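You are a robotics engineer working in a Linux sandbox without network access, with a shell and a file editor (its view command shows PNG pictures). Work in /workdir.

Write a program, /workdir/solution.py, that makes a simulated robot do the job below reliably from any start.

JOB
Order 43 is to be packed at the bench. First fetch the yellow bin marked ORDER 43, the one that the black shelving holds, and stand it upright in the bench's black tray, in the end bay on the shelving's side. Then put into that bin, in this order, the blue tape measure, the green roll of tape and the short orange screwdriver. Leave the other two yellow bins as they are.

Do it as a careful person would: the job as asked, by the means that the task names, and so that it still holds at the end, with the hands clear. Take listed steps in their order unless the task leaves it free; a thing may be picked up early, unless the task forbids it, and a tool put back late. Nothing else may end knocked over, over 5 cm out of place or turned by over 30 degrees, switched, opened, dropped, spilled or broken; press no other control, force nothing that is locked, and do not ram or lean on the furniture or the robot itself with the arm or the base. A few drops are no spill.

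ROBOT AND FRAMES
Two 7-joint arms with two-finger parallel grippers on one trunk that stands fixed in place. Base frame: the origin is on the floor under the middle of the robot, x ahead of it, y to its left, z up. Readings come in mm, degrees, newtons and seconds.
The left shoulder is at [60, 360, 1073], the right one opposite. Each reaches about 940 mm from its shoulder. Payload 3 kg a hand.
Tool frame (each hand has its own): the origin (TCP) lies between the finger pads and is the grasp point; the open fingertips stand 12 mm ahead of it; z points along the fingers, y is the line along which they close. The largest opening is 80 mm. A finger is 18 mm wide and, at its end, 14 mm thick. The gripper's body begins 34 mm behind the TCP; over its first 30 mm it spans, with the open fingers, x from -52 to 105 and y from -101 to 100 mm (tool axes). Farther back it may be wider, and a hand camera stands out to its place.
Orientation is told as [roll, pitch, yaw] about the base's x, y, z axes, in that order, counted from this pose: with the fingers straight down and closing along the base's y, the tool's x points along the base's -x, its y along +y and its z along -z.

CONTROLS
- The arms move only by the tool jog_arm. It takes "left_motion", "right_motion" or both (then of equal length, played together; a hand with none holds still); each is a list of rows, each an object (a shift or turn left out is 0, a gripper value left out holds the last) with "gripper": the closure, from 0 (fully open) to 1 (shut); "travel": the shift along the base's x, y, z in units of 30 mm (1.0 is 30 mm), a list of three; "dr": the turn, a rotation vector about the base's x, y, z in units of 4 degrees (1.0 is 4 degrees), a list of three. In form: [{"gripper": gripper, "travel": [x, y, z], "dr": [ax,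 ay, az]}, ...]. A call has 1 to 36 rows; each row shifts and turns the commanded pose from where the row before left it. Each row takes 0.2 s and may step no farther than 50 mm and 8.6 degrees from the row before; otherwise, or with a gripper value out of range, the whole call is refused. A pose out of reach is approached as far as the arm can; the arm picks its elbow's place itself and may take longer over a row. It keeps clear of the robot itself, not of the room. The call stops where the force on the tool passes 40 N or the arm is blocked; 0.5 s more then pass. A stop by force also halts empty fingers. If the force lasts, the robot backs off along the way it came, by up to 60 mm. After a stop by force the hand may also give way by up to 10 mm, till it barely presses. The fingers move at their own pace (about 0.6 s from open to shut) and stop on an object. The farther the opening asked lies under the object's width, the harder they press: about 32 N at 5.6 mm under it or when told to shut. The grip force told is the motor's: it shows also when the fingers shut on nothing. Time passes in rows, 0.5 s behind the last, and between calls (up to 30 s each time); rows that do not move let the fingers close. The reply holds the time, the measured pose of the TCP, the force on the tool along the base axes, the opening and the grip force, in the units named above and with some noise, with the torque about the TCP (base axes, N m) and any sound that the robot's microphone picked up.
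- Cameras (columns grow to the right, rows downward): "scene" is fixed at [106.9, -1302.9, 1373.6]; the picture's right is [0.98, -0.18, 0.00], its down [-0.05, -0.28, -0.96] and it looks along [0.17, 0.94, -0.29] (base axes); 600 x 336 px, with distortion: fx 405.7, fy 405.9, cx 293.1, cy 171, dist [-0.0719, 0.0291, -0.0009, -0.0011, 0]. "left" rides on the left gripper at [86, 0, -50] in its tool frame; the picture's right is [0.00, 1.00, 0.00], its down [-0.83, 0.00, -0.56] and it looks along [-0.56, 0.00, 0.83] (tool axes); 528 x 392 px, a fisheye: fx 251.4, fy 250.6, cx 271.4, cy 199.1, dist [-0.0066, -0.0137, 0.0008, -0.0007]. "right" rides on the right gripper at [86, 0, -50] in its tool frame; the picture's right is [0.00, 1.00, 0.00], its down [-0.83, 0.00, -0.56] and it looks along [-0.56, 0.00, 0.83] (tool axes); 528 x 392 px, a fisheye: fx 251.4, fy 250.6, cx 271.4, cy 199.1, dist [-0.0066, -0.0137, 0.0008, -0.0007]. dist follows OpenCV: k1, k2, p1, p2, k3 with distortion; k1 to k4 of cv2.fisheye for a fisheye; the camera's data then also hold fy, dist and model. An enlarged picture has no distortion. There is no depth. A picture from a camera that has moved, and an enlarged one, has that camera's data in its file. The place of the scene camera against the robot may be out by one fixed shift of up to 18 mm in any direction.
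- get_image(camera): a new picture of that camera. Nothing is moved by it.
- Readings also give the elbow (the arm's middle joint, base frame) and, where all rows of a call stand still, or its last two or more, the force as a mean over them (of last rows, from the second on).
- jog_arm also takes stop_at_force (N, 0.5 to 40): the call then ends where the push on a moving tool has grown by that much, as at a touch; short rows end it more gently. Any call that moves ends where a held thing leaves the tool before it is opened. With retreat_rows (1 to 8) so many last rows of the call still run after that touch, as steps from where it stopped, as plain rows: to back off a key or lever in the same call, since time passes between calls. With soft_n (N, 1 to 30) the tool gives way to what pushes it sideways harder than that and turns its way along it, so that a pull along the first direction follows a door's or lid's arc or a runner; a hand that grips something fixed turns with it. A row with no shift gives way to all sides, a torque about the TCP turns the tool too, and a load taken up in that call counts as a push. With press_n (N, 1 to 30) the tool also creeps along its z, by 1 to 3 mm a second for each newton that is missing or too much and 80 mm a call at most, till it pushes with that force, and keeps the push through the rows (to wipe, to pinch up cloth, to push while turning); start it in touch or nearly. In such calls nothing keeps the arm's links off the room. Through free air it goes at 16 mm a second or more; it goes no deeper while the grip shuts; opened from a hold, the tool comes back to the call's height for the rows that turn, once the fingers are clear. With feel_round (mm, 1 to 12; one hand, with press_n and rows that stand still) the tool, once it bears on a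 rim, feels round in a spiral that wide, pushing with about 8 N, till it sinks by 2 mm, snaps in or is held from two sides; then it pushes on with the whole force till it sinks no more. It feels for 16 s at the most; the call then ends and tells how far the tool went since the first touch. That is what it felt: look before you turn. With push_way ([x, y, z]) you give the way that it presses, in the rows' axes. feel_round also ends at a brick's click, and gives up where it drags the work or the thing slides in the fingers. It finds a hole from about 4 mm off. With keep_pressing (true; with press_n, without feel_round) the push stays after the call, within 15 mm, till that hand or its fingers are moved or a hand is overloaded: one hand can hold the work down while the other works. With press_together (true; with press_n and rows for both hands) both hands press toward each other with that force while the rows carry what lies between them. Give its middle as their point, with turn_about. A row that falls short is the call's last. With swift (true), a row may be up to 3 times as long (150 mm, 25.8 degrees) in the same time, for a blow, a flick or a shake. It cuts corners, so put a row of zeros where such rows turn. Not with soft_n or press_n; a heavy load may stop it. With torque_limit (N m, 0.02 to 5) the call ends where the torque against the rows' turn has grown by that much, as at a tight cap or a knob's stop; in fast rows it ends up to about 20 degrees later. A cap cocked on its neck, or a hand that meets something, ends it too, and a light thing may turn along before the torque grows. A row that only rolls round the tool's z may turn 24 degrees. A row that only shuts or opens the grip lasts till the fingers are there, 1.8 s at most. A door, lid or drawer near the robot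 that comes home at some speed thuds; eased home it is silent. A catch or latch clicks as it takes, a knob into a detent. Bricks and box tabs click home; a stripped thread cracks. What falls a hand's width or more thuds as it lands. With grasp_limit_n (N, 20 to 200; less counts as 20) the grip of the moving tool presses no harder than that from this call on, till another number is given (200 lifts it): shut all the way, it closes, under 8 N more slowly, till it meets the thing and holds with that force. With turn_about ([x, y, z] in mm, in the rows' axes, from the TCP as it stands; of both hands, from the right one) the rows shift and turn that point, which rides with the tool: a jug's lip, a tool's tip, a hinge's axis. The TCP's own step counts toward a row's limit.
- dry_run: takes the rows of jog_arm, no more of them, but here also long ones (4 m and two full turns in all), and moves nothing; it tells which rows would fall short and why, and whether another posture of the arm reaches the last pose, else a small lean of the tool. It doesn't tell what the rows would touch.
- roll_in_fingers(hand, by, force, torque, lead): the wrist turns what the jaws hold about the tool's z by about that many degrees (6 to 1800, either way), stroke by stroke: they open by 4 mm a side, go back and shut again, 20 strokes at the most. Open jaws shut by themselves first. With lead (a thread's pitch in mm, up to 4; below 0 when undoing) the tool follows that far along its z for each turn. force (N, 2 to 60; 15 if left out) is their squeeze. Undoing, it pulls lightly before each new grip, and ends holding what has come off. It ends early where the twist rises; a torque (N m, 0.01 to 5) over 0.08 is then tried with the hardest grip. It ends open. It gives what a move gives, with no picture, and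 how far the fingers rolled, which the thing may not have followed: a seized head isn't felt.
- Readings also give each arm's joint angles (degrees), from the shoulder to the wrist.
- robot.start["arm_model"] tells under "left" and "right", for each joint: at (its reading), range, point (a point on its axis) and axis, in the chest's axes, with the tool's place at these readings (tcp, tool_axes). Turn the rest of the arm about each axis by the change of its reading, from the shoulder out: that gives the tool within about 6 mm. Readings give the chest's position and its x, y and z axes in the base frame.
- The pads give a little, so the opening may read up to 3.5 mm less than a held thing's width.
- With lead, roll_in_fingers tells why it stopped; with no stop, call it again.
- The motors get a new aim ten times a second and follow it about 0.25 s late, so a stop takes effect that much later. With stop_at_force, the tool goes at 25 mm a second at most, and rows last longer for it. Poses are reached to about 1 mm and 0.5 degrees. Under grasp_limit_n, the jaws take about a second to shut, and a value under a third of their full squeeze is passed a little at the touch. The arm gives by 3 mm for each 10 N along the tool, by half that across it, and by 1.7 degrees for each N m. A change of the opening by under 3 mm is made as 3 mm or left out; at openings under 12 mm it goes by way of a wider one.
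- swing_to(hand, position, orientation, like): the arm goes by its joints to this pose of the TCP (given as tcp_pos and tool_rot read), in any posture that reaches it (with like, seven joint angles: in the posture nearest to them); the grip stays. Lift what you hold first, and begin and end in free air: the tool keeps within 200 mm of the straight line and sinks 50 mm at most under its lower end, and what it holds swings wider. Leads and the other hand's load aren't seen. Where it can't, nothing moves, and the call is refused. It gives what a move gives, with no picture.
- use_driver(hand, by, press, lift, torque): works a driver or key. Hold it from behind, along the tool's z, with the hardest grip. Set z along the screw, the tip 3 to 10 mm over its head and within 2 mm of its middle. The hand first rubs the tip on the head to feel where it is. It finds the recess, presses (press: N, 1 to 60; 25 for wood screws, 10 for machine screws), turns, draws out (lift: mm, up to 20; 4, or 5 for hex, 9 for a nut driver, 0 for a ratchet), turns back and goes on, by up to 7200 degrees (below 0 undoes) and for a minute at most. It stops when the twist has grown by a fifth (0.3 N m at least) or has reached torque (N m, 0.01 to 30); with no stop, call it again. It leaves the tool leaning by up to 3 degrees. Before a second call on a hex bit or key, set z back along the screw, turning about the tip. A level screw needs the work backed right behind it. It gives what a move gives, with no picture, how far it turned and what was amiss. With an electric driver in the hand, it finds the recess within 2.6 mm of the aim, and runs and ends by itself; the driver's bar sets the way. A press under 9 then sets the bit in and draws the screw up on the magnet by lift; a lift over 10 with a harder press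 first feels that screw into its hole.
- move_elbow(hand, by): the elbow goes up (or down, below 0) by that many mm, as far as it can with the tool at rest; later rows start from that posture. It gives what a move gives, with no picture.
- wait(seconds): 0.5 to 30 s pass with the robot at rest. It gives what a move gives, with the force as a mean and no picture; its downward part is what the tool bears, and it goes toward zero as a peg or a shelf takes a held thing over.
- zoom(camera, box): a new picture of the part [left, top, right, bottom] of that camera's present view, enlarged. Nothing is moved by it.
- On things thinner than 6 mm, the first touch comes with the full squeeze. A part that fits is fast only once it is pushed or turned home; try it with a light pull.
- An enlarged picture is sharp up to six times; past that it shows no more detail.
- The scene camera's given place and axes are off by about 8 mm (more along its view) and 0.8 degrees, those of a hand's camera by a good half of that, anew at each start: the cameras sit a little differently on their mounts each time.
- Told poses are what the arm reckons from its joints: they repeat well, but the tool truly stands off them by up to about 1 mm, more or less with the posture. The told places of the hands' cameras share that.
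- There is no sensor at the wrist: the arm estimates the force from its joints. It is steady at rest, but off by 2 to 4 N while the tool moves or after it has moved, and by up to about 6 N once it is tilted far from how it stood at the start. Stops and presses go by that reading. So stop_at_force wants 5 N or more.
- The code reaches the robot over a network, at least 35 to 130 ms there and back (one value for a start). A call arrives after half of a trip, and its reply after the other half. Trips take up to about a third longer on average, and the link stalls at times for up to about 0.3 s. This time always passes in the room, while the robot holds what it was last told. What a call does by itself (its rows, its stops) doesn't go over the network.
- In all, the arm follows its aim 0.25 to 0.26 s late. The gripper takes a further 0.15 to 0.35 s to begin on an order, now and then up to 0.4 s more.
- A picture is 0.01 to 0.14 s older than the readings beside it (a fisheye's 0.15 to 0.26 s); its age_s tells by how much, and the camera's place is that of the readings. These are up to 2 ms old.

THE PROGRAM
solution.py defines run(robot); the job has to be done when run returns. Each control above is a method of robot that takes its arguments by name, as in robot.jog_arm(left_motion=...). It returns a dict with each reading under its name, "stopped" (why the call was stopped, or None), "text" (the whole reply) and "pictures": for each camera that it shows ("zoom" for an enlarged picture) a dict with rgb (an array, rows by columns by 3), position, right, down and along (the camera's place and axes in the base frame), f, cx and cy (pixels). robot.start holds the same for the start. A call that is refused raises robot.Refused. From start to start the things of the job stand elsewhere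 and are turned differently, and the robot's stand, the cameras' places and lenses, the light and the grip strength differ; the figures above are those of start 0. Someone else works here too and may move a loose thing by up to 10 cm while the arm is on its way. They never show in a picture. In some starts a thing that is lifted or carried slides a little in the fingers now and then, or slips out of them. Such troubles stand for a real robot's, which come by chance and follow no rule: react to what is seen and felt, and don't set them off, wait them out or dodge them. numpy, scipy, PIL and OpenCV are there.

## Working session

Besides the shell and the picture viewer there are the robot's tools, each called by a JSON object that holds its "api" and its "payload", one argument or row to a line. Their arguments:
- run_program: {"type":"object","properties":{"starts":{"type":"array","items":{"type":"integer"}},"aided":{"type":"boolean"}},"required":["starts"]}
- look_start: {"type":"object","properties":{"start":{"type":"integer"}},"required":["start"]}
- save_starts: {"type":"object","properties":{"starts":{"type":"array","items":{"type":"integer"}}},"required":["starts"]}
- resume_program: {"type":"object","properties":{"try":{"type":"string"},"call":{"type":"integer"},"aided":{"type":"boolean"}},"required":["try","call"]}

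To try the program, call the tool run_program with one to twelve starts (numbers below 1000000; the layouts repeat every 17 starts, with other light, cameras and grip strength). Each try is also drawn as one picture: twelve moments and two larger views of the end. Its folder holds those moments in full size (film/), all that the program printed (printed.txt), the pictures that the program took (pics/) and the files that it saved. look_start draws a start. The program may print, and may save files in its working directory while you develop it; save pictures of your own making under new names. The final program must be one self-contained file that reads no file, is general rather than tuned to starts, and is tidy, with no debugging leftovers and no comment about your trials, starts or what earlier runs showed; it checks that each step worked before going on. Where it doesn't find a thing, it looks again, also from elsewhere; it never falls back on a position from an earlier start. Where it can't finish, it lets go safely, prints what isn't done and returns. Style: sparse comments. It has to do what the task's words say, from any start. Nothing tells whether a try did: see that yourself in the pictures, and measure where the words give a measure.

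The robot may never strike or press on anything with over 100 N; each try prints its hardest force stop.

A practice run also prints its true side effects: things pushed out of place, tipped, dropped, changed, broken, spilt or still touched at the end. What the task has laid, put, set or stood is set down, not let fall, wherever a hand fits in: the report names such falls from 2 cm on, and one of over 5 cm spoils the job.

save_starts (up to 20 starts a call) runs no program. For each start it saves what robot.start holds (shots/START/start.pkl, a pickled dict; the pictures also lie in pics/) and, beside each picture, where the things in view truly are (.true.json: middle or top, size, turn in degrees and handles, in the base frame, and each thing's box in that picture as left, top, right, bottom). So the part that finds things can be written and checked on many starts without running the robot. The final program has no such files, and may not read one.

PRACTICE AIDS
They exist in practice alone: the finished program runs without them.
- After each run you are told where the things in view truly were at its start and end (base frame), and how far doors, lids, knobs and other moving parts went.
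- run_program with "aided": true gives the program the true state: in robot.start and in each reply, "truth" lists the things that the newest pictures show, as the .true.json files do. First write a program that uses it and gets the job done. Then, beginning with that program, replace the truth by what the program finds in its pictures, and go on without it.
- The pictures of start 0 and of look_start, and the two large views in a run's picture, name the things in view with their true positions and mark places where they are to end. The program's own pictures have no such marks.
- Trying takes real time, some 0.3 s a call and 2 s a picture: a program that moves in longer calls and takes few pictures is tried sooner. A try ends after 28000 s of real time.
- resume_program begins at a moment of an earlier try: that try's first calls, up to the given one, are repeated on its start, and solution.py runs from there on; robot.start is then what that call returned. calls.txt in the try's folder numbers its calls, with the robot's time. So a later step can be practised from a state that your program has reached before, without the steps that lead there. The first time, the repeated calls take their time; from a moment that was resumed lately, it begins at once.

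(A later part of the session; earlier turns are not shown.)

```bash
cd /workdir; cat src/d_see.py src/e_rig.py
```

```text
# ---------------------------------------------------------------- seeing

# hue from, hue to, the same where the picture is overexposed, least saturation in shade and in light, least chroma
COLOURS = {'yellow': (37, 66, 66, .62, .2, 16), 'blue': (205, 245, 245, .38, .18, 14),
           'green': (85, 165, 165, .35, .2, 14), 'orange': (6, 35, 46, .55, .3, 35)}


def camera_frame(picture):
    return pose(picture['position'], np.column_stack([picture[axis] for axis in ('right', 'down', 'along')]))


def mount_pose(error):
    return pose(error[:3], Rotation.from_rotvec(error[3:6], degrees=True).as_matrix())


def to_pixels(picture, points):
    """Projects points that are given in the camera's axes."""
    x, y, z = np.moveaxis(points, -1, 0)
    if picture.get('model') == 'fisheye':
        aside = np.hypot(x, y) + 1e-9
        angle = np.arctan2(aside, z)
        scale = angle * np.polyval([*picture['dist'][::-1], 1], angle ** 2) / aside
    else:
        scale = 1 / np.maximum(z, 1e-6)
    return picture['cx'] + picture['f'] * x * scale, picture['cy'] + picture.get('fy', picture['f']) * y * scale


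def colour_mask(rgb, colour):
    first, last, last_bright, shade, light, chroma = COLOURS[colour]
    smooth = cv2.GaussianBlur(rgb.astype(np.float32), (0, 0), .7)
    hue, saturation, value = cv2.split(cv2.cvtColor(smooth, cv2.COLOR_RGB2HSV))
    last = np.interp(value, [240, 252], [last, last_bright])
    least = np.interp(value, [100, 190, 245], [shade, .6 * shade + .4 * light, light])
    inside = np.uint8((hue > first) & (hue < last) & (saturation > least) & (saturation * value > chroma))
    square = np.ones((5, 5), np.uint8)
    half_covered = value > .5 * cv2.dilate(value * inside, square)
    return cv2.erode(inside, square) | (inside & half_covered)


class View:
    """One colour of a picture, as a small pinhole camera aimed at a ball of space would see it."""

    def __init__(self, shot, colour, centre, radius, size):
        self.shot, self.size = shot, size
        to_eye = np.linalg.inv(shot.eye())
        towards = placed(to_eye, [centre])[0]
        self.aim = pose(axes=Rotation.align_vectors([towards], [UP])[0].as_matrix())
        self.f = size / 2 * np.linalg.norm(towards) / radius
        across = (np.arange(size) - (size - 1) / 2) / self.f
        rays = np.dstack([*np.meshgrid(across, across), np.ones((size, size))]) @ self.aim[:3, :3].T
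        self.rays = rays / np.linalg.norm(rays, axis=2, keepdims=True)
        u, v = np.float32(to_pixels(shot.picture, self.rays))
        mask = shot.mask(colour)
        shrink = shot.picture['f'] / self.f
        self.mask = cv2.remap(cv2.GaussianBlur(mask, (0, 0), .4 * shrink) if shrink > 1.5 else mask, u, v, cv2.INTER_LINEAR)
        self.open = (u > 1) & (v > 1) & (u < mask.shape[1] - 2) & (v < mask.shape[0] - 2) & (self.rays[..., 2] > .5)
        for *place, bulk in balls_at(to_eye @ shot.tool, shot.in_front):
            self.open &= self.rays @ place < np.sqrt(max(np.dot(place, place) - (bulk + 3) ** 2, 0))

    def eye(self, mount=None):
        return self.shot.eye(mount) @ self.aim

    def draw(self, things, mount=None):
        """Paints (pose, pieces) from far to near."""
        to_eye = np.linalg.inv(self.eye(mount))
        pieces = [(placed(to_eye @ T, points), coloured) for T, parts in things for points, coloured in parts]
        canvas = np.zeros((2 * self.size, 2 * self.size), np.uint8)
        for points, coloured in sorted(pieces, key=lambda part: -part[0][0] @ part[0][0]):
            pixels = 2 * self.f * points[1:, :2] / np.maximum(points[1:, 2:], 10) + self.size - .5
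            cv2.fillConvexPoly(canvas, cv2.convexHull(np.int32(np.round(pixels * 16))), 255 * coloured, shift=4)
        return cv2.resize(canvas, self.mask.shape, interpolation=cv2.INTER_AREA).astype(np.float32) / 255

    def misfit(self, things, blur, mount=None):
        wrong = cv2.GaussianBlur((self.draw(things, mount) - self.mask) * self.open, (0, 0), blur)
        stride = max(1, int(blur))
        return wrong[::stride, ::stride].ravel()

    def overlap(self, things, beside=(), mount=None):
        """The areas that drawing and picture share, that they cover together nearby, and of the whole drawing."""
        whole = self.draw(things, mount)
        free = self.open * (1 - self.draw(beside, mount))
        drawn = whole * free
        near = cv2.dilate(drawn, np.ones((self.size // 12,) * 2, np.uint8)) * free
        return np.array([np.minimum(drawn, self.mask).sum(), np.maximum(drawn, self.mask * near).sum(), whole.sum()])

    def slide(self, T, pieces, rest_of_mask, blur):
        """The level shift that lays the drawn thing best on the picture, and how well."""
        drawn = cv2.GaussianBlur(self.draw([(T, pieces)]), (0, 0), blur)
        seen = np.float32(self.open)
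        gain = (2 * cv2.filter2D(rest_of_mask, -1, drawn, borderType=cv2.BORDER_CONSTANT)
                - cv2.filter2D(.75 * seen - .75, -1, drawn ** 2, borderType=cv2.BORDER_CONSTANT) - (drawn ** 2).sum())
        _, best, _, peak = cv2.minMaxLoc(gain)
        eye = self.eye()
        local = placed(np.linalg.inv(eye), T[None, :3, 3])[0]
        ray = eye[:3, :3] @ (local / local[2] + np.r_[np.subtract(peak, self.size // 2) / self.f, 0])
        return eye[:3, 3] + ray * (T[2, 3] - eye[2, 3]) / min(ray[2], -1e-3) - T[:3, 3], best


class Shot:
    """A picture of a hand's camera; mount is that camera's error of place and aim."""

    def __init__(self, picture, tool, opening, mount, load=NO_BALLS):
        self.picture, self.tool, self.mount = picture, tool, mount
        self.in_front = np.vstack([finger_balls(opening), beads((0, -84, -54), (0, 84, -54), 22), load + [0, 0, 0, 6]])
        self.masks = {}

    def mask(self, colour):
        if colour not in self.masks:
            self.masks[colour] = colour_mask(self.picture['rgb'], colour).astype(np.float32)
        return self.masks[colour]

    def eye(self, mount=None):
        return camera_frame(self.picture) @ mount_pose(self.mount if mount is None else mount)

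    def sample(self, image, points):
        local = placed(np.linalg.inv(self.eye()), points)
        u, v = np.float32(to_pixels(self.picture, local))
        return cv2.remap(image, u, v, cv2.INTER_LINEAR) * (local[..., 2] > .45 * np.linalg.norm(local, axis=-1))

    def patches(self, colour, frame, xs, ys, height):
        """Where the colour shows on a level plane, the largest patch first."""
        points = placed(frame, np.dstack([*np.meshgrid(xs, ys), np.full((len(ys), len(xs)), height)]))
        found = self.sample(self.mask(colour), points)
        count, labels = cv2.connectedComponents(cv2.dilate(np.uint8(found > .3), np.ones((13, 13), np.uint8)))
        weights = sorted((found * (labels == label) for label in range(1, count)), key=np.sum, reverse=True)
        return [np.tensordot(weight, points) / weight.sum() for weight in weights if weight.sum() > 4]


def descend(misfit, x, steps, blurs, stiffness=0., rounds=3):
    """Robust Gauss-Newton on blurred differences, from coarse to fine; stiffness holds x near where it began."""
    x, steps = np.array(x, float), np.array(steps, float)
    first = x.copy()
    for blur in blurs:
        for _ in range(rounds):
            wrong = misfit(x, blur)
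            J = np.array([misfit(x + nudge, blur) - misfit(x - nudge, blur) for nudge in np.diag(steps * blur / 2)]) / blur
            weighted = J / np.sqrt(1 + (wrong / .15) ** 2)
            normal = weighted @ J.T
            hold = np.diag(np.broadcast_to(stiffness, x.shape) * steps ** 2)
            step = np.linalg.solve(normal + hold + 1e-3 * np.diag(np.diag(normal)) + 1e-6 * np.eye(len(x)),
                                   weighted @ wrong + hold @ ((x - first) / steps))
            x -= steps * np.clip(step, -3 * blur, 3 * blur)
            if np.abs(step).max() < .1 * blur:
                break
    return x


def agreement(views, things, beside=(), mount=None):
    shared, together, whole = sum(view.overlap(things, beside, mount) for view in views)
    return shared / max(together, .4 * whole, 1)


def spot_at(x, floor):
    return pose((x[0], x[1], floor), turn(x[2]))


def locate(thing, shot, place, floor, spread, yaws=range(0, 360, 15), beside=()):
    """How the thing lies within spread of the place: its spot, the index of its rest, and the fit from 0 to 1."""
    size, middle = (240, floor + 75) if thing.colour == 'yellow' else (128, floor + thing.rests[0][0][2, 3])
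    wide = View(shot, thing.colour, (*place[:2], middle), thing.radius + spread, size)
    blur = size * thing.radius / (thing.radius + spread) / 40
    target = cv2.GaussianBlur(wide.mask * wide.open * (1 - wide.draw(beside)), (0, 0), blur)
    guesses = []
    for rest, yaw in itertools.product(range(len(thing.rests)), yaws):
        shift, gain = wide.slide(spot_at((*place[:2], yaw), floor) @ thing.rests[rest][0], thing.pieces, target, blur)
        guesses.append((gain, rest, np.r_[place[:2] + shift[:2], yaw]))
    guesses.sort(key=lambda guess: -guess[0])
    view = View(shot, thing.colour, (*guesses[0][2][:2], middle), 1.35 * thing.radius, size)
    step = 2.7 * thing.radius / size

    def drawn(x, rest):
        return spot_at(x, floor) @ thing.rests[rest][0], thing.pieces

    results = []
    for _, rest, x in guesses:
        if len(results) == 4:
            break
        if any(rest == old[1] and (thing is ROLL and rest == 0 or abs(wrapped(x[2] - old[0][2])) < 35) for old in results):
            continue
        x = descend(lambda x, blur: view.misfit([*beside, drawn(x, rest)], blur),
                    x, (step, step, 90 * step / thing.radius), (6, 3, 1.5), (0, 0, 1e-4))
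        results.append((x, rest, np.abs(view.misfit([*beside, drawn(x, rest)], 1)).sum()))
    x, rest, _ = min(results, key=lambda result: result[2])
    return spot_at(x, floor), rest, agreement([view], [drawn(x, rest)], beside)


def calibrate(shots, bins, bins_known):
    """The camera's mount error, and the poses of the standing bins, from pictures of them."""
    middle = np.mean(bins, 0)[:3, 3] + 70 * UP
    views = [View(shot, 'yellow', middle, 290, 320) for shot in shots]

    def scene(x):
        moves = np.zeros((len(bins), 3)) if bins_known else x[6:].reshape(-1, 3)
        return [(T @ spot_at(move, 0), BIN.pieces) for T, move in zip(bins, moves)]

    free = 0 if bins_known else len(bins)
    x = descend(lambda x, blur: np.concatenate([view.misfit(scene(x), blur, x[:6]) for view in views]),
                np.zeros(6 + 3 * free), [1.5] * 3 + [.25] * 3 + [1.5, 1.5, .6] * free, (6, 3, 1.5, 1),
                [.05] * 3 + [8] * 3 + [0] * 3 * free)
    return x[:6], [T for T, _ in scene(x)], agreement(views, scene(x), mount=x[:6])


# ---------------------------------------------------------------- the robot

class Rig:
    """The robot's controls, in poses."""

    def __init__(self, robot):
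        self.robot, self.state = robot, robot.start
        self.arms = {hand: Arm(robot.start, hand) for hand in OTHER}
        self.cameras = {hand: np.linalg.inv(self.tool(hand)) @ camera_frame(robot.start['pictures'][hand])
                        for hand in OTHER}
        self.mounts = {hand: np.zeros(6) for hand in OTHER}

    def joints(self, hand):
        return np.array(self.state[f'{hand}_joint angles'])

    def tool(self, hand):
        axes = Rotation.from_euler('xyz', self.state[f'{hand}_tool_rot'], degrees=True).as_matrix()
        return pose(self.state[f'{hand}_tcp_pos'], axes @ DOWN)

    def opening(self, hand):
        return self.state[f'{hand}_grip_width']

    def play(self, hand, rows, **options):
        for first in range(0, len(rows), 36):
            self.state = self.robot.jog_arm(**{f'{hand}_motion': rows[first:first + 36]}, **options)
            if self.state['stopped']:
                return False
        return True

    def jog(self, hand, goal, step=20., touch=None):
        """Goes straight to the goal; False if it was stopped on the way."""
        now = self.tool(hand)
        shift, swing = (goal - now)[:3, 3], rotation_between(now, goal)
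        count = int(np.ceil(max(np.linalg.norm(shift) / step, np.linalg.norm(swing) / 4, 1)))
        row = {'travel': (shift / count / 30).tolist(), 'dr': (swing / count / 4).tolist()}
        return self.play(hand, [row] * count, **({'stop_at_force': touch} if touch else {}))

    def swing(self, hand, q, halvings=2):
        """Goes by the joints to the posture; False if it was stopped or ended elsewhere."""
        goal = self.arms[hand].pose(q)
        angles = Rotation.from_matrix(goal[:3, :3] @ DOWN).as_euler('xyz', degrees=True)
        try:
            self.state = self.robot.swing_to(hand=hand, position=goal[:3, 3].tolist(),
                                             orientation=angles.tolist(), like=q.tolist())
        except self.robot.Refused:
            if halvings:
                return self.swing(hand, (self.joints(hand) + q) / 2, halvings - 1) and self.swing(hand, q, halvings - 1)
            self.jog(hand, goal)
        return not self.state['stopped'] and distance(self.tool(hand), goal) < 20

    def grip(self, hand, opening):
        self.play(hand, [{'gripper': float(np.clip(1 - opening / 80, 0, 1))}] * 3)

    def shot(self, hand, load=NO_BALLS):
        self.state = self.robot.wait(seconds=.5)
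        picture = self.robot.get_image(camera=hand)['pictures'][hand]
        return Shot(picture, self.tool(hand), self.opening(hand), self.mounts[hand], load)
```

```bash
cd /workdir; cat src/f_plan.py
```

```text
# ---------------------------------------------------------------- the workplace and the ways through it

HOVER = 90.     # how far before a grasp the hand stops to look
LOOSE = 12.     # how far the fingers open to let go inside the bin


@dataclass
class Pick:
    hand: str
    hover: np.ndarray   # the posture from which the fingers go in
    grasp: np.ndarray   # the tool's pose
    held: np.ndarray    # the thing's pose in the shut fingers
    width: float
    direct: bool        # whether the thing can go into the bin in this grip
    cost: float


class Cell:
    """What is known of the workplace, and plans for it."""

    def __init__(self, rig):
        self.rig = rig
        self.bay = None
        self.other_bins = []
        self.lying = {}     # thing: (spot, index of its rest)

    def pose_of(self, thing):
        spot, rest = self.lying[thing]
        return spot @ thing.rests[rest][0]

    def in_bay_axes(self, T):
        return np.linalg.inv(self.bay) @ T

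    def bay_point(self, x, y, z):
        return placed(self.bay, [(x, y, z)])[0]

    def floor_under(self, point):
        x, y, _ = point - self.bay[:3, 3]
        return max((b[2] for a, b in TOPS if a[0] < x < b[0] and a[1] < y < b[1]), default=DECK)

    def gaps(self, balls, skip=None):
        """How far the balls are from the things around and from the tops below."""
        boxes, tops = [box for T in self.other_bins for box in boxes_at(T, BIN_OUTLINE)], []
        if self.bay is not None:
            boxes += boxes_at(self.bay, FITTINGS)
            tops += boxes_at(self.bay, TOPS)
        if BIN in self.lying and skip is not BIN:
            boxes += boxes_at(self.pose_of(BIN), BIN_WALLS)
        items = [balls_at(self.pose_of(item), item.balls) for item in ITEMS if item in self.lying and item is not skip]
        around = np.minimum(box_gaps(balls, boxes), ball_gaps(balls, np.vstack([NO_BALLS, *items])))
        return around.min(-1), box_gaps(balls, tops).min(-1)

    def room(self, hand, q, tool_balls, skip=None, other_arm=NO_BALLS):
        arm = self.rig.arms[hand]
        tool = balls_at(arm.pose(q), tool_balls)
        balls = np.concatenate([arm.balls(q)[..., 3:, :] + [0, 0, 0, 10], tool], -2)
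        around, below = self.gaps(balls, skip)
        own = ball_gaps(tool, beads(arm.shoulder - [0, 0, 300], arm.shoulder, 90)).min(-1)
        return np.min([around, own, ball_gaps(balls, other_arm).min(-1)], 0), below

    def way(self, hand, goal, tool_balls, skip=None):
        """Postures that lead to the goal, as low and directly as the room allows."""
        arm, start = self.rig.arms[hand], self.rig.joints(hand)
        ends, other = arm.pose(np.array([start, goal])), OTHER[hand]
        other_arm = np.vstack([self.rig.arms[other].balls(self.rig.joints(other)) + [0, 0, 0, 20],
                               balls_at(self.rig.tool(other), beads((0, -60, -60), (0, 60, -60), 100))])
        wanted = min(30., .8 * np.min(self.room(hand, np.array([start, goal]), tool_balls, skip, other_arm)) - 1)
        legs = int(np.ceil(max(np.abs(goal - start).max() / 70, distance(*ends) / 250, .1)))
        line = np.linspace(start, goal, legs + 1)
        first, last = ends[:, :3, 3]
        best = -np.inf, None
        # The hand is raised and drawn in on its way, and does its turning over the whole of it or a part.
        detours = itertools.product((0, 40, 80, 130, 200, 300), (0, 70, 150), ((0, 1), (.7, 1), (0, .3)))
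        for lift, pull, part in sorted(detours, key=lambda way: way[0] + way[1] / 2 - 20 * np.ptp(way[2])):
            places = first + np.linspace(*part, legs + 1)[:, None] * (last - first)
            inward = (arm.shoulder + [300, 0, 0] - places) * [1, 1, 0]
            places += pull * inward / np.maximum(np.linalg.norm(inward, axis=1, keepdims=True), 150)
            places[:, 2] = np.maximum(places[:, 2], min(first[2], last[2]) + lift)
            way = np.vstack([start, arm.solve(line, pose(places, arm.pose(line)[:, :3, :3]), 12, SWING_BEND)[0], goal])
            way = way[np.r_[True, np.abs(np.diff(way[:-1], axis=0)).max(1) > 3, True]]
            if len(way) > 2 and np.abs(way[-1] - way[-2]).max() < 3:
                way = np.delete(way, -2, 0)
            dense = np.vstack([np.linspace(a, b, int(np.abs(b - a).max() / 2.5) + 3) for a, b in zip(way, way[1:])])
            room = np.min(self.room(hand, dense, tool_balls, skip, other_arm))
            if room > best[0]:
                best = room, way[1:]
            if room >= wanted:
                break
        if best[0] < min(wanted, 6.):
            raise Trouble(f'no free way for the {hand} arm')
        return best[1]

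    def posture(self, hand, goals, tool_balls, costs=0., skip=None, least=25.):
        """The best free posture for any of the goals."""
        arm = self.rig.arms[hand]
        q, index = arm.postures(goals)
        if len(q):
            room = np.minimum(*self.room(hand, q, tool_balls, skip))
            cost = (np.broadcast_to(costs, len(goals))[index] + arm.strain(q) + np.maximum(least + 25 - room, 0) / 10
                    + np.abs(q - self.rig.joints(hand)).max(1) / 100 + 1e3 * ((room < least) | (q[:, 3] < SWING_BEND)))
            if cost.min() < 1e3:
                return q[cost.argmin()]
        raise Trouble(f'no free posture for the {hand} arm')

    def outlook(self, hand, point, yaws, pitches, distances, opening=80):
        """A posture in which the camera looks at the point; earlier values are preferred."""
        yaw, pitch, away = grid(yaws, pitches, distances)
        camera = self.rig.cameras[hand]
        goals = tool_pose((0, 0, 0), yaw, pitch)
        goals[:, :3, 3] = point - placed(goals, (camera[:3, 3] + away[:, None] * camera[:3, 2])[:, None])[:, 0]
        order = grid(*(range(len(values)) for values in (yaws, pitches, distances))).sum(0)
        return self.posture(hand, goals, hand_balls(opening), order)

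    def approaches(self, hand, grasps, costs, tool_balls, skip, back):
        """The cheapest grasp that the arm can go straight into: its index, the posture before it, its cost."""
        arm, best = self.rig.arms[hand], (None, None, np.inf)
        order = np.argsort(costs)
        for chunk in np.array_split(order, len(order) // 100 + 1):
            if not len(chunk) or costs[chunk[0]] > best[2]:
                break
            q, index = arm.postures(grasps[chunk])
            if not len(q):
                continue
            index = chunk[index]
            way, good = arm.follow(q, backed(grasps[index], back))
            around, below = np.min(self.room(hand, way, tool_balls, skip), -1)
            stay = np.abs(way[:, -1] - self.rig.joints(hand)).max(1)
            cost = (costs[index] + arm.strain(way).max(1) + np.maximum(25 - around, 0) ** 2 / 40
                    + np.minimum(stay, 30) / 15 + stay / 200)
            cost[~good | (around < 4) | (below < 2) | (way[:, -1, 3] < SWING_BEND)] = np.inf
            if cost.min() < best[2]:
                best = index[cost.argmin()], way[cost.argmin(), -1], cost.min()
        return best

    def pick(self, hand, item, direct):
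        """The best way for this hand to take the item: fit for the bin if direct, else any."""
        spot, rest = self.lying[item]
        T, holds = self.pose_of(item), np.array(item.rests[rest][1], float)
        holds = holds[holds[:, 5] > 0] if direct else holds
        least, best, most = item.pitches
        skews = [0] if direct or len(holds) > 12 else np.arange(-50, 51, 10)
        pitches = np.arange(least, most + 1, 5) if direct else np.arange(-20, 51, 10)
        which, skew, pitch, roll = grid(range(len(holds)), skews, pitches, [0] if direct else [0, -8, 8])
        x, height, yaw, width, cost, _ = holds[which.astype(int)].T
        places = np.c_[x, 0 * x, height + np.abs(roll) / 2]
        seat = pose(np.negative(item.seat))
        grasps = spot @ tool_pose(places, yaw + skew, pitch, roll) @ seat
        slack = ball_gaps(balls_at(grasps, hand_balls(80)), balls_at(T, item.balls)).min(-1)
        around, below = self.gaps(balls_at(grasps, hand_balls(80)), item)
        cost = cost + (skew / 12) ** 2 + np.abs(roll) / 2 + ((pitch - best) / 18) ** 2 + np.maximum(8 - slack, 0)
        usable = np.flatnonzero((slack > 2.5) & (around > 4) & (below > 2))
        index, hover, total = self.approaches(hand, grasps[usable], cost[usable], hand_balls(80), item, HOVER)
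        if index is None:
            return None
        k = usable[index]
        square = spot @ tool_pose(places[k], yaw[k], pitch[k], roll[k]) @ seat
        return Pick(hand, hover, grasps[k], np.linalg.inv(square) @ T, width[k], direct, total)

    def best_pick(self, item):
        direct = self.pick('right', item, True)
        if direct and direct.cost < 14:
            return direct
        picks = [pick for pick in (self.pick(hand, item, False) for hand in OTHER) if pick]
        if direct and not any(pick.cost < direct.cost - 6 for pick in picks):
            return direct
        if not picks:
            raise Trouble(f'the {item.name} lies where no hand can take it')
        return min(picks, key=lambda pick: pick.cost)

    def handover(self, item, pick):
        """Where on the deck to set the held item so that the right hand can take it for the bin."""
        spot, rest = self.lying[item]
        grasp = self.pose_of(item) @ np.linalg.inv(pick.held)
        x, y, spin = grid((270, 310, 350), np.arange(150, 400, 40), np.arange(-180, 180, 30))
        spots = pose(placed(self.bay, np.c_[x, y, np.full(len(x), DECK)]), turn(spin) @ spot[:3, :3])
        goals = spots @ np.linalg.inv(spot) @ grasp
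        around = self.gaps(balls_at(goals, np.vstack([hand_balls(80), balls_at(pick.held, item.balls)])), item)[0]
        cost = np.abs(spin) / 60 + distance(spots, spot) / 150 + np.maximum(45 - around, 0) / 4
        tried = 0
        try:
            for k in np.argsort(cost):
                index, hover, total = self.approaches(pick.hand, goals[k:k + 1], cost[k:k + 1], hand_balls(80), item, HOVER)
                if index is None or total > cost[k] + 6 + tried / 10:
                    continue
                self.lying[item] = spots[k], rest
                onward = self.pick('right', item, True)
                if onward and onward.cost < 7 + tried / 5:
                    return goals[k], hover, spots[k]
                tried += 1
        finally:
            self.lying[item] = spot, rest
        raise Trouble(f'no place to hand the {item.name} over')

    def drop(self, item, held, width):
        """The tool's poses over the bin and lowest in it, and how far above the lowest the item should touch."""
        T = self.pose_of(BIN)
        side = np.sign(T[1, 1])
        pitch, aside, height = grid(np.arange(0, 31, 2.5), np.arange(-4, 37, 2), np.arange(32, 80, 2))
        goals = T @ tool_pose(np.c_[np.full(len(pitch), item.slot), -side * aside, height], 90 * side, pitch)
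        walls = boxes_at(T, BIN_WALLS)
        load = balls_at(goals @ held, item.balls)
        hand = balls_at(shifted(goals, 4 * UP), hand_balls(min(width + LOOSE, 80)))
        gap = (load[..., 2] - load[..., 3]).min(-1) - T[2, 3] - BIN_FLOOR
        room = np.minimum(box_gaps(hand, walls).min(-1), box_gaps(load, walls).min(-1) + 2)
        lean = np.degrees(np.arccos(np.abs((goals @ held)[:, 2, :3]).max(-1).clip(0, 1)))
        cost = np.abs(gap + 6) / 2 + np.maximum(9 - room, 0) ** 2 / 8 + 1e3 * (room < 4)
        cost += lean / (2 if item is TAPE_MEASURE else 4)
        best = cost.argmin()
        if cost[best] >= 1e3:
            raise Trouble(f'the {item.name} does not fit into the bin as it is held')
        inward = side * T[:3, 1] * min(aside[best], 16)
        return shifted(goals[best], inward + (BIN_TOP + 25 - gap[best]) * UP), goals[best], -gap[best]
```

```bash
cd /workdir; cat src/g_job.py src/z_dbg.py
```

```text
# ---------------------------------------------------------------- the job

PAIR = Thing('pair of bins', 'yellow', 215, [(points + [0, y, 0], True) for y in (-83.5, 83.5) for points, _ in BIN.pieces],
             NO_BALLS, [(pose(), [])])
PAIR_TO_BAY = np.array([13.5, -255.5, -TRAY])
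BIN_IN_BAY = pose((10, 0, TRAY), turn(180))


class Job:
    def __init__(self, robot):
        self.rig = Rig(robot)
        self.cell = Cell(self.rig)
        self.calibrated = set()
        self.done = []

    # ---- moving

    def travel(self, hand, goal, load=NO_BALLS, skip=None):
        """Goes to a posture through free air; False if it was stopped."""
        balls = np.vstack([hand_balls(self.rig.opening(hand)), load])
        return all(self.rig.swing(hand, q) for q in self.cell.way(hand, goal, balls, skip))

    def go(self, hand, goal):
        if not (self.travel(hand, goal) or self.travel(hand, goal)):
            raise Trouble(f'the {hand} arm was stopped on its way')

    def parked(self, hand):
        return tool_pose((330, 1.25 * self.rig.arms[hand].shoulder[1], 1300))

    def park(self, hand):
        goal = self.parked(hand)
        if distance(self.rig.tool(hand), goal) > 30:
            self.go(hand, self.cell.posture(hand, goal[None], hand_balls(80)))

    def look(self, hand, point, yaws, pitches, distances):
        self.go(hand, self.cell.outlook(hand, np.asarray(point, float), yaws, pitches, distances))
        return self.rig.shot(hand)

    def looks(self, hand, outlooks, pitches, distances):
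        """Yields each point that the camera can be aimed at, with its picture."""
        for point, yaws in outlooks:
            try:
                yield point, self.look(hand, point, yaws, pitches, distances)
            except Trouble:
                continue

    def lower(self, hand, goal, touch_height):
        """Goes down to a touch or the goal, slowly near the height expected; how far above that height it ended."""
        if self.rig.jog(hand, shifted(goal, (max(touch_height, 0) + 10) * UP), 5, touch=9):
            self.rig.jog(hand, goal, 1.5, touch=6)
        dbg('lowered', hand, 'above goal', (self.rig.tool(hand) - goal)[:3, 3], 'expected', touch_height)  #DBG
        return (self.rig.tool(hand) - goal)[2, 3] - max(touch_height, 0)

    def holds(self, hand, width):
        return abs(self.rig.opening(hand) - width) < min(.6 * width, 7)

    def let_go(self, hand, opening=80):
        self.rig.grip(hand, opening)
        self.rig.jog(hand, backed(self.rig.tool(hand), HOVER), 12)
        if opening < 80:
            self.rig.grip(hand, 80)

    def withdraw(self):
        """Sets down whatever a hand still holds, and takes both hands clear."""
        for hand in OTHER:
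            try:
                if self.rig.opening(hand) > 1 and self.rig.state[f'{hand}_grasp_force'] > 5:
                    self.rig.jog(hand, shifted(self.rig.tool(hand), (DECK - self.rig.tool(hand)[2, 3]) * UP), 4, touch=7)
                    self.let_go(hand, min(self.rig.opening(hand) + 40, 80))
                self.park(hand)
            except (Trouble, self.rig.robot.Refused) as trouble:
                print(f'The {hand} hand could not be taken clear: {trouble}.')

    # ---- finding

    def survey(self):
        """Finds the two standing bins and from them the end bay, and calibrates the right camera on them."""
        rig, cell = self.rig, self.cell
        for hand in OTHER:
            level = self.parked(hand)
            level[2, 3] = max(level[2, 3], rig.tool(hand)[2, 3] + 20)
            rig.jog(hand, level, 35)
        outlooks = [(np.array([x, y, 900]), (0, -20)) for x, y in ((430, -50), (600, -150), (450, 150), (350, -250))]
        for point, shot in self.looks('right', outlooks, (10, 20), (520,)):
            spot, _, fit = locate(PAIR, shot, point, TRAY, 220, (-8, 0, 8))
            dbg('pair', spot[:3, 3], heading(spot), fit)  #DBG
            if fit > .75:
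                break
        else:
            raise Trouble('the tray was not found')
        cell.other_bins = [spot @ pose((0, y, 0)) for y in (-83.5, 83.5)]
        cell.bay = pose(spot[:3, 3] + PAIR_TO_BAY)
        self.calibrate('right', [shot], (-80, 90, 170))
        cell.bay = pose(np.mean(cell.other_bins, 0)[:3, 3] + PAIR_TO_BAY)
        dbg('bay', cell.bay[:3, 3], [(T[:3, 3], heading(T)) for T in cell.other_bins])  #DBG

    def calibrate(self, hand, shots, yaws):
        cell = self.cell
        middle = np.mean(cell.other_bins, 0)[:3, 3] + 90 * UP
        for yaw, away in zip(yaws, (400, 300, 340)):
            shots.append(self.look(hand, middle, (yaw, yaw + 20, yaw - 20), (12, 24, 0), (away, away + 60)))
        for shot in shots: dbg_shot('cal', shot, self)  #DBG
        bins = cell.other_bins + ([cell.pose_of(BIN)] if BIN in self.done else [])
        mount, bins, fit = calibrate(shots, bins, bool(self.calibrated))
        dbg('mount', hand, mount, fit)  #DBG
        if fit < .8:
            raise Trouble(f'the {hand} camera could not be calibrated')
        self.rig.mounts[hand], cell.other_bins = mount, bins[:2]
        self.calibrated.add(hand)

    def spot_bin(self, shot, place, floor, spread, yaws=range(0, 360, 15)):
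        beside = [(T, BIN.pieces) for T in self.cell.other_bins]
        spot, _, fit = locate(BIN, shot, place, floor, spread, yaws, beside)
        dbg_seen(BIN, shot, spot, 0, fit, self)  #DBG
        if fit > .7:
            self.cell.lying[BIN] = spot, 0
        return fit > .7

    def check_bin(self, shot):
        """Looks for the bin about where it was last."""
        spot = self.cell.pose_of(BIN)
        return self.spot_bin(shot, spot[:3, 3], spot[2, 3], 110, heading(spot) + np.arange(-30, 31, 10))

    def find_bin(self, shelf_first):
        shelf = [(self.cell.bay_point(x, -520, SHELF + 70), (-90, -70, -110)) for x in (-310, -60, -500)]
        tray = [(self.cell.bay_point(0, 0, TRAY + 70), yaws) for yaws in ((70, 50), (0, -20))]
        for point, shot in self.looks('right', shelf + tray if shelf_first else tray + shelf, (0, -12, 12), (370, 430)):
            if self.spot_bin(shot, point, point[2] - 70, 170):
                return
        raise Trouble('the bin was not found')

    def spot_item(self, item, shot, near=None):
        """Looks for the item on the bench, at the patches of its colour; True if it is found."""
        cell = self.cell
        places = shot.patches(item.colour, cell.bay, np.arange(-160, 560, 3), np.arange(-130, 680, 3), DECK + 25)
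        if near is not None:
            places = [place for place in places if np.linalg.norm((place - near)[:2]) < 150]
        found = [locate(item, shot, place, cell.floor_under(place), 30) for place in places[:3]]
        spot, rest, fit = max(found, key=lambda result: result[2], default=(pose(), 0, 0))
        dbg_seen(item, shot, spot, rest, fit, self)  #DBG
        if fit > .4:
            cell.lying[item] = spot, rest
        return fit > .4

    def find_item(self, item):
        """Looks over the deck from several sides, noting all the items that are still to be packed."""
        self.park('left')
        outlooks = [(self.cell.bay_point(x, y, DECK + 20), yaws) for x, y, yaws in (
            (330, 250, (10, 30)), (330, 380, (60, 90)), (300, 100, (-60, -40)), (200, 150, (170, 150)), (100, 250, (90, 60)))]
        for _, shot in self.looks('right', outlooks, (0, 12, -12), (340, 400)):
            if item in [other for other in ITEMS if other not in self.done and self.spot_item(other, shot)]:
                return
        raise Trouble(f'the {item.name} was not found')

    def missing_from_bin(self, items):
        """Looks into the bin; those of the items that it does not show."""
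        middle = self.cell.pose_of(BIN)[:3, 3] + 20 * UP
        for _, shot in self.looks('right', [(middle, yaws) for yaws in ((90, 70), (0, -20))], (34, 26), (330, 380)):
            self.check_bin(shot)
            inside = self.cell.pose_of(BIN), np.arange(-112, 120, 2), np.arange(-56, 57, 2), 30
            items = [item for item in items if not shot.patches(item.colour, *inside)]
            dbg('missing', [item.name for item in items])  #DBG
            if not items:
                break
        return items

    # ---- the bin

    def bin_in_bay(self):
        T = self.cell.in_bay_axes(self.cell.pose_of(BIN))
        feet = placed(T, block((-118, -66, 0), (96, 66, 0)))
        return bool((np.abs(feet[:, :2]) < (163, 79)).all()) and T[2, 3] < SHELF

    def take_bin(self):
        """Grips the bin's back wall under the lip and lifts it; False if that failed."""
        rig, cell = self.rig, self.cell
        leans = np.array([8, 12, 16, 20, 26])
        for _ in range(6):
            grasps = cell.pose_of(BIN) @ tool_pose(BIN_GRIP, 90, 0, -leans)
            index, hover, _ = cell.approaches('right', grasps, (leans - 8) / 2, hand_balls(48), BIN, HOVER)
            if index is None:
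                raise Trouble('the bin stands where the hand cannot take it')
            grasp = grasps[index]
            if distance(rig.tool('right'), backed(grasp, 50)) < 6:
                break
            if distance(rig.tool('right'), backed(grasp, HOVER)) < 15:
                rig.jog('right', backed(grasp, 50))
            else:
                self.go('right', hover)
            if not self.check_bin(rig.shot('right')):
                return False
        else:
            return False
        rig.grip('right', 48)
        if rig.jog('right', grasp, 4, touch=9):
            rig.grip('right', 0)
            dbg('bin grip', rig.opening('right'), rig.state['right_grasp_force'])  #DBG
            if self.holds('right', BIN_WALL):
                rig.jog('right', shifted(grasp, 35 * UP), 6)
                dbg_shot('bin_lifted', rig.shot('right'), self)  #DBG
                if self.holds('right', BIN_WALL):
                    return True
        dbg('bin grasp failed', rig.opening('right'))  #DBG
        self.let_go('right', 48)
        return False

    def set_bin(self):
        rig, cell = self.rig, self.cell
        load = balls_at(BIN_HELD, BIN.balls)
        goal = cell.bay @ BIN_IN_BAY @ np.linalg.inv(BIN_HELD)
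        above = cell.posture('right', shifted(goal, 190 * UP)[None], np.vstack([hand_balls(0), load]), skip=BIN)
        for _ in range(2):
            if self.holds('right', BIN_WALL) and self.travel('right', above, load, BIN):
                dbg_shot('bin_above', rig.shot('right'), self)  #DBG
                if rig.jog('right', shifted(goal, 50 * UP), 12):
                    self.lower('right', shifted(goal, -10 * UP), 10)
                    cell.lying[BIN] = cell.bay @ BIN_IN_BAY, 0
                    self.let_go('right', 48)
                    return
        dbg('bin lost', rig.opening('right'))  #DBG
        if self.holds('right', BIN_WALL):
            raise Trouble('the arm was stopped with the bin')
        rig.grip('right', 80)

    def fetch_bin(self):
        for _ in range(6):
            self.find_bin(BIN not in self.cell.lying or self.cell.pose_of(BIN)[2, 3] == SHELF)
            if self.bin_in_bay():
                self.done.append(BIN)
                return
            if self.take_bin():
                self.set_bin()
        raise Trouble('the bin could not be stood in its bay')

    # ---- the items

    def reach_for(self, item):
        """Brings a hand just before the item, looking anew at each halt; the pick, or None if the item is lost."""
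        rig, cell = self.rig, self.cell
        seen_by = None
        for _ in range(9):
            pick = cell.best_pick(item)
            hand, near = pick.hand, backed(pick.grasp, 50)
            dbg('pick', item.name, hand, pick.direct, 'cost', pick.cost, pick.grasp[:3, 3], dbg_angles(pick.grasp), pick.hover)  #DBG
            at_hand = hand == seen_by and np.abs(rig.joints(hand) - pick.hover).max() < 25
            if at_hand and distance(rig.tool(hand), near) < 15:
                rig.jog(hand, near)
                return pick
            if at_hand and distance(rig.tool(hand), backed(pick.grasp, HOVER)) < 35:
                rig.jog(hand, near, 12)
            else:
                if seen_by:
                    rig.jog(seen_by, shifted(rig.tool(seen_by), 30 * UP))
                self.park(OTHER[hand])
                if hand not in self.calibrated:
                    self.calibrate(hand, [], (-90, 0, 90))
                self.go(hand, pick.hover)
            if not self.spot_item(item, rig.shot(hand), cell.pose_of(item)[:3, 3]):
                break
            seen_by = hand
        del cell.lying[item]
        return None

    def grasp(self, item, pick):
        """Goes in and grips, noting in the pick how the item is held; False if it is not."""
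        rig, hand = self.rig, pick.hand
        if rig.jog(hand, pick.grasp, 3, touch=8):
            dbg_shot('at ' + item.name, rig.shot(hand), self)  #DBG
            rig.grip(hand, 0)
            dbg('grip', rig.opening(hand), rig.state[hand + '_grasp_force'])  #DBG
            excess = rig.opening(hand) - pick.width
            if -8 < excess < (6 if pick.direct else 20):
                if excess > 3:      # it has not turned square to the fingers
                    pick.held = np.linalg.inv(pick.grasp) @ self.cell.pose_of(item)
                pick.width = rig.opening(hand)
                return True
        dbg('grasp failed', rig.opening(hand))  #DBG
        self.let_go(hand)
        del self.cell.lying[item]
        return False

    def slipped(self, pick):
        """Whether the fingers have lost their item; if so they are opened."""
        lost = self.rig.opening(pick.hand) < .45 * pick.width or 'left the tool' in (self.rig.state['stopped'] or '')
        if lost:
            dbg('LOST', self.rig.tool(pick.hand)[:3, 3])  #DBG
            self.rig.grip(pick.hand, 80)
        return lost

    def lift(self, item, pick):
        del self.cell.lying[item]
        self.rig.jog(pick.hand, shifted(backed(pick.grasp, 15), 25 * UP), 6)
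        if self.slipped(pick):
            self.rig.jog(pick.hand, backed(pick.grasp, HOVER), 12)
            return False
        dbg_shot('lifted ' + item.name, self.rig.shot(pick.hand), self)  #DBG
        return True

    def carry(self, item, pick, goal):
        """Takes the held item to a posture; False if it slipped out."""
        for _ in range(3):
            arrived = self.travel(pick.hand, goal, balls_at(pick.held, item.balls))
            if self.slipped(pick):
                return False
            if arrived:
                return True
        raise Trouble(f'the arm was stopped with the {item.name}')

    def hand_over(self, item, pick):
        """Moves the gripped item to where the right hand can take it for the bin."""
        rig, cell, hand = self.rig, self.cell, pick.hand
        goal, hover, spot = cell.handover(item, pick)
        dbg('handover', goal[:3, 3], dbg_angles(goal))  #DBG
        rest = cell.lying[item][1]
        if self.lift(item, pick) and self.carry(item, pick, hover):
            if rig.jog(hand, shifted(goal, 35 * UP), 12):
                dbg_shot('over ' + item.name, rig.shot(hand), self)  #DBG
                self.lower(hand, shifted(goal, -4 * UP), 4)
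            if not self.slipped(pick):
                cell.lying[item] = spot, rest
            self.let_go(hand)

    def put_in(self, item, pick):
        """Sets the gripped item down in the bin, by a way that passes over neither of the other bins."""
        rig, cell = self.rig, self.cell
        load = balls_at(pick.held, item.balls)
        above = cell.drop(item, pick.held, pick.width)[0]
        gate = shifted(above, (cell.bay_point(235, 20, 0) - above[:3, 3]) * [1, 1, 0])
        if not self.lift(item, pick):
            return
        balls = np.vstack([hand_balls(pick.width), load])
        if not self.carry(item, pick, cell.posture('right', gate[None], balls, least=10)):
            return
        if self.carry(item, pick, cell.posture('right', above[None], balls, least=10)):
            for _ in range(3):
                self.check_bin(rig.shot('right', load))
                dbg_shot('above ' + item.name, rig.shot('right'), self)  #DBG
                above, goal, touch = cell.drop(item, pick.held, pick.width)
                dbg('drop', placed(np.linalg.inv(cell.pose_of(BIN)), goal[None, :3, 3]), dbg_angles(goal), touch)  #DBG
                if rig.jog('right', above) and rig.jog('right', shifted(goal, 45 * UP), 5, touch=9):
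                    self.lower('right', goal, touch)
                if rig.opening('right') < .45 * pick.width or distance(rig.tool('right'), goal) < max(touch, 0) + 30:
                    break
                rig.jog('right', above, 10)
            else:
                raise Trouble(f'the {item.name} met something on its way into the bin')
            dbg_shot('down ' + item.name, rig.shot('right'), self)  #DBG
            rig.grip('right', min(rig.opening('right') + LOOSE, 80))
            dbg_shot('let ' + item.name, rig.shot('right'), self)  #DBG
            rig.jog('right', shifted(rig.tool('right'), 45 * UP), 8)
            rig.jog('right', above, 12)
            rig.grip('right', 80)
        if not self.missing_from_bin([item]):
            self.done.append(item)

    def pack(self, item):
        for _ in range(10):
            if item not in self.cell.lying:
                self.find_item(item)
            pick = self.reach_for(item)
            if pick and self.grasp(item, pick):
                (self.put_in if pick.direct else self.hand_over)(item, pick)
            if item in self.done:
                return
        raise Trouble(f'the {item.name} could not be put into the bin')


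def run(robot):
    job = Job(robot)
    dbg_start(job)  #DBG
    try:
        job.survey()
        job.fetch_bin()
        for item in ITEMS:
            job.pack(item)
    except (Trouble, robot.Refused) as trouble:
        print(f'Stopped: {trouble}.')
    except Exception:  #DBG
        import traceback; traceback.print_exc()  #DBG
    job.withdraw()
    undone = [thing.name for thing in (BIN, *ITEMS) if thing not in job.done]
    print(f'Not in place: {", ".join(undone)}.' if undone else 'Order 43 is packed.')
    dbg_end()  #DBG


import pickle, time
np.set_printoptions(precision=1, suppress=True, linewidth=220)
DBG = {'log': []}
TRUE_NAMES = {'bin': 'parts bin', 'tape measure': 'tape measure', 'roll of tape': 'insulating tape', 'screwdriver': 'stubby screwdriver'}
def dbg_fmt(a):
    if isinstance(a, (float, np.floating)): return f'{a:.2f}'
    if isinstance(a, (list, tuple)): return '(' + ' '.join(dbg_fmt(b) for b in a) + ')'
    return str(a)
def dbg(*a): print(f"[{DBG['job'].rig.state['time']:.0f}s c{DBG['n']}]", *[dbg_fmt(b) for b in a], file=DBG['f'], flush=True)
def dbg_angles(T): return Rotation.from_matrix(T[:3, :3] @ DOWN).as_euler('yxz', degrees=True)[[2, 0, 1]]
def dbg_start(job):
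    DBG.update(job=job, n=0, truth={}, log=[], t0=time.process_time(), f=open('dbg.txt', 'w'))
    robot = job.rig.robot
    class Spy:
        Refused = robot.Refused; start = robot.start
        def __getattr__(self, name):
            def call(**kw):
                DBG['n'] += 1
                try: r = getattr(robot, name)(**kw)
                except robot.Refused as e:
                    dbg('REFUSED', name, str(e)[:200]); raise
                extra = [l for l in r['text'].split('\n') if not l.startswith(('time', 'left_', 'right_', 'chest', 'picture', 'truth', 'left joints allow', 'right joints allow', 'stops so far', 'hardest press')) and l.strip()]
                if name not in ('zoom', 'get_image', 'wait') and (r['stopped'] or extra): dbg('>>', name, ' | '.join(extra).replace('the commanded pose now lies on the row'+chr(39)+'s line, as far along as the tool got','').replace('the force on the tool changed by as much as was asked','TOUCH')[:130] if extra else r['stopped'])
                DBG['last'] = r.get('truth')
                for t in r.get('truth') or []:
                    if t['name'] in TRUE_NAMES.values() and not (t['name'] == 'parts bin' and abs(t['yaw'] + 90) < 5 and t['centre'][1] > -150):
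                        DBG['truth'][t['name']] = (DBG['n'], t)
                return r
            return call
    job.rig.robot = Spy()
def dbg_true(name):
    n, t = DBG['truth'].get(TRUE_NAMES[name], (None, None))
    return t if n == DBG['n'] else None
def dbg_shot(tag, shot, job, extra=None):
    pic = dict(shot.picture); pic['rgb'] = cv2.imencode('.png', pic['rgb'])[1]
    hand = min(OTHER, key=lambda h: distance(job.rig.tool(h), shot.tool))
    DBG['log'].append(dict(tag=tag, n=DBG['n'], pic=pic, tool=shot.tool, in_front=shot.in_front, mount=shot.mount, truth=DBG.get('last'), hand=hand,
                           bay=job.cell.bay, bins=job.cell.other_bins, extra=extra, opening=job.rig.opening(hand), lying={k.name: v for k, v in job.cell.lying.items()}))
    name = 'bin' if tag.startswith('bin_') else tag.partition(' ')[2]
    t = dbg_true(name) if name in TRUE_NAMES and not tag.startswith('seen') else None
    if t: dbg(' ', tag, 'true', t['centre'], t['yaw'], 'tilt', t.get('tilt'), 'foot', t['foot_top_z'][0], 'in tool', placed(np.linalg.inv(shot.tool), [t['centre']])[0], 'w', job.rig.opening(hand))
def dbg_seen(thing, shot, spot, rest, fit, job):
    dbg_shot('seen ' + thing.name, shot, job, (spot, rest, fit))
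    t = dbg_true(thing.name)
    err = '' if not t else f"err {spot[:2, 3] - t['centre'][:2]} {wrapped(heading(spot) - t['yaw'] - 90 * (thing is BIN)) * (thing is not ROLL):.1f} tilt {t.get('tilt')}"
    dbg('seen', thing.name, spot[:3, 3], f'{heading(spot):.1f}', 'rest', rest, 'fit', fit, err)
def dbg_end():
    dbg('cpu', time.process_time() - DBG['t0'])
    pickle.dump(DBG['log'], open('log.pkl', 'wb'))
```

```bash
cd /workdir; cat ev.sh; cat sl.py; cat lg.py; cat t2.py; cat t1.py | head -60; ls runs | tail -20
```

```text
#!/bin/bash
for d in "$@"; do echo "== $d"; grep -hE 'LOST|lost|failed|>>|REFUSED|missing \([a-z]|err \[ *-?[0-9]{2}|err \[.* -?[0-9]{2}\.[0-9]*\]|handover' $d/dbg.txt | grep -v TOUCH | sed 's/; the commanded.*//' | cut -c1-150; done
import glob,re,sys,numpy as np
for f in sorted(sum((glob.glob(f'runs/{p}*/dbg.txt') for p in sys.argv[1:]),[])):
    out=[];cur=None
    for l in open(f):
        m=re.search(r'\]   (at|lifted|above|over|down|bin_lifted|bin_above) ?(\w*).* in tool \[(.*)\]',l)
        if m:
            v=np.array(m[3].split(),float)
            if m[1] in('at','bin_lifted'): cur=[m[2][:4] or 'bin',v if m[1]!='at' else None,'']; out.append(cur)
            elif cur[1] is None: cur[1]=v
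            elif np.abs(v-cur[1])[[0,2]].max()>2.5 and m[1]!='down': cur[2]+=f' {m[1]}{(v-cur[1])[[0,2]].round(0)}'
        if 'LOST' in l and cur: cur[2]+=' LOST'
    print(f.split('/')[1],' | '.join(c[0]+c[2] for c in out))
from dev import *
def load(run):
    L=pickle.load(open(f'runs/{run}/log.pkl','rb'))
    for e in L:
        e['pic']['rgb']=cv2.imdecode(e['pic']['rgb'],1)
        s=Shot(e['pic'],e['tool'],e['opening'],e['mount']); e['shot']=s
    return L
def sheet(ims,cols,out='pics/a.png',scale=1,tags=None):
    ims=[cv2.resize(np.ascontiguousarray(i),None,fx=scale,fy=scale,interpolation=cv2.INTER_AREA if scale<1 else cv2.INTER_CUBIC) for i in ims]
    h=max(i.shape[0] for i in ims); w=max(i.shape[1] for i in ims); M=np.zeros((h*((len(ims)+cols-1)//cols),w*cols,3),np.uint8)
    for k,i in enumerate(ims):
        M[k//cols*h:k//cols*h+i.shape[0],k%cols*w:k%cols*w+i.shape[1]]=i
        if tags: cv2.putText(M,tags[k],(k%cols*w+3,k//cols*h+13),0,.45,(0,255,255),1)
    cv2.imwrite(out,M)
if __name__=='__main__':
    import sys,re
    L=[e for e in load(sys.argv[1]) if re.search(sys.argv[2],f"{e['n']} {e['tag']}")]
    sheet([e['pic']['rgb'][:,:,::-1] for e in L],int(sys.argv[3]),scale=float(sys.argv[4]),tags=[f"{e['n']} {e['tag']}" for e in L])
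from t1 import *
import sys
def setq(rig,h,q):
    T=rig.arms[h].pose(q); rig.state=dict(rig.state)
    rig.state.update({h+'_joint angles':list(q),h+'_tcp_pos':T[:3,3],h+'_tool_rot':Rotation.from_matrix(T[:3,:3]@DOWN).as_euler('xyz',degrees=True)})
def setup(n):
    job=Job(Fake(n)); rig,cell=job.rig,job.cell; T=truth(n); bay=np.array(T['right tray bay']['top'])*[1,1,0]
    cell.bay=pose(bay); cell.other_bins=[pose(bay+(-14,172,TRAY)),pose(bay+(-13,339,TRAY))]
    job.trace=[]; rig.swing=lambda h,q:(setq(rig,h,q),job.trace.append(rig.tool(h)[2,3]),True)[2]
    for h in OTHER: setq(rig,h,cell.posture(h,job.parked(h)[None],hand_balls(80)))
    cell.lying[BIN]=cell.bay@BIN_IN_BAY,0
    for it in ITEMS:
        t=T[TRUE_NAMES[it.name]]; cell.lying[it]=spot_at((*t['centre'][:2],t['yaw']),DECK),0
    return job
def plan(job,it):
    rig,cell=job.rig,job.cell; o=''
    for k in range(3):
        p=cell.best_pick(it); o+=f" [{p.hand[0]} {'D' if p.direct else 'relay'} {p.cost:.1f} {dbg_angles(p.grasp).round().astype(int).tolist()} w{p.width:.0f} sk{wrapped(heading(p.grasp@p.held)-heading(cell.pose_of(it))):.0f}]"
        job.park(OTHER[p.hand]); job.go(p.hand,p.hover); setq(rig,p.hand,rig.arms[p.hand].follow(p.hover[None],shifted(backed(p.grasp,15),25*UP)[None])[0][0,-1]); job.trace.clear(); load=balls_at(p.held,it.balls)
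        if p.direct:
            del cell.lying[it]; above,goal,touch=cell.drop(it,p.held,p.width)
            balls=np.vstack([hand_balls(p.width),load]); gate = shifted(above, (cell.bay_point(235, 20, 0) - above[:3, 3]) * [1, 1, 0])
            path=np.array([shifted(goal,45*UP)*(1-k)+above*k for k in np.linspace(0,1,20)]); o+=f" room {box_gaps(balls_at(path,balls),boxes_at(cell.pose_of(BIN),BIN_WALLS)).min():.0f} c{(goal@p.held)[2,3]-TRAY:.0f}"
            for via in (gate,above): job.travel('right',cell.posture('right',via[None],balls,least=10),load)
            return o+f" z{max(job.trace):.0f} drop {placed(np.linalg.inv(cell.pose_of(BIN)), goal[None, :3, 3])[0]} p{dbg_angles(goal)[1]:.0f} t{touch:.0f}"
        g,hover,spot=cell.handover(it,p); rest=cell.lying.pop(it)[1]; job.travel(p.hand,hover,load); cell.lying[it]=spot,rest
        o+=f" z{max(job.trace):.0f} ->{(spot[:2,3]-cell.bay[:2,3]).round()}"
    return o+' NOT DIRECT'
if __name__=='__main__':
  for n in map(int,sys.argv[1:]):
    job=setup(n)
    for it in ITEMS:
        t=time.time()
        try: o=plan(job,it)
        except Trouble as e: o=' TROUBLE '+str(e); job.cell.lying.pop(it,None)
        print(n,it.name[:4],o,f'{time.time()-t:.1f}s',flush=True)
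from dev import *
import json
NAMES={v:k for k,v in TRUE_NAMES.items()}
class Fake:
    class Refused(Exception): pass
    def __init__(s,n): s.start=pickle.load(open(f'shots/{n}/start.pkl','rb'))
def truth(n):
    T={}
    for c in ('scene','left','right'):
        for t in json.load(open(f'shots/{n}/pics/000_{c}.true.json'))['things']: T.setdefault(t['name'],t)
    return T
if __name__=='__main__':
  for n in range(17):
    job=Job(Fake(n)); rig,cell=job.rig,job.cell; T=truth(n); bay=np.array(T['right tray bay']['top'])*[1,1,0]
    sh=Shot(rig.lenses['left'],rig.tool('left'),80,np.zeros(6)); t=time.time()
    spot,_,fit=locate(PAIR,[sh],np.array((430,-50)),TRAY,220,(-8,0,8))
    o=f"{n} pair {spot[:3,3]+PAIR_TO_BAY-bay} {heading(spot):.1f} {fit:.2f} {time.time()-t:.1f}s"
    cell.bay=pose(bay)
    for it in ITEMS:
        t=time.time(); tr=T[TRUE_NAMES[it.name]]
        pl=sh.patches(it.colour,cell.bay,np.arange(-160,540,3),np.arange(-130,620,3),DECK+25)
        f=[locate(it,[sh],p,DECK,30,(0,) if it is ROLL else range(0,360,15)) for p in pl[:3]]
        s,r,fit=max(f,key=lambda r:r[2],default=(pose(),0,0))
        o+=f" | {len(pl)} {s[:2,3]-tr['centre'][:2]} {wrapped(heading(s)-tr['yaw'])*(it is not ROLL):.0f} r{r} {fit:.2f} {time.time()-t:.1f}s"
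    print(o)
006_start6
007_start4
008_start14
009_start14
010_start4
011_start4
012_start14
013_start0
013_start1
013_start2
013_start8
014_start8
015_start1
016_start1
017_start1
017_start12
017_start13
017_start16
017_start3
017_start9
```

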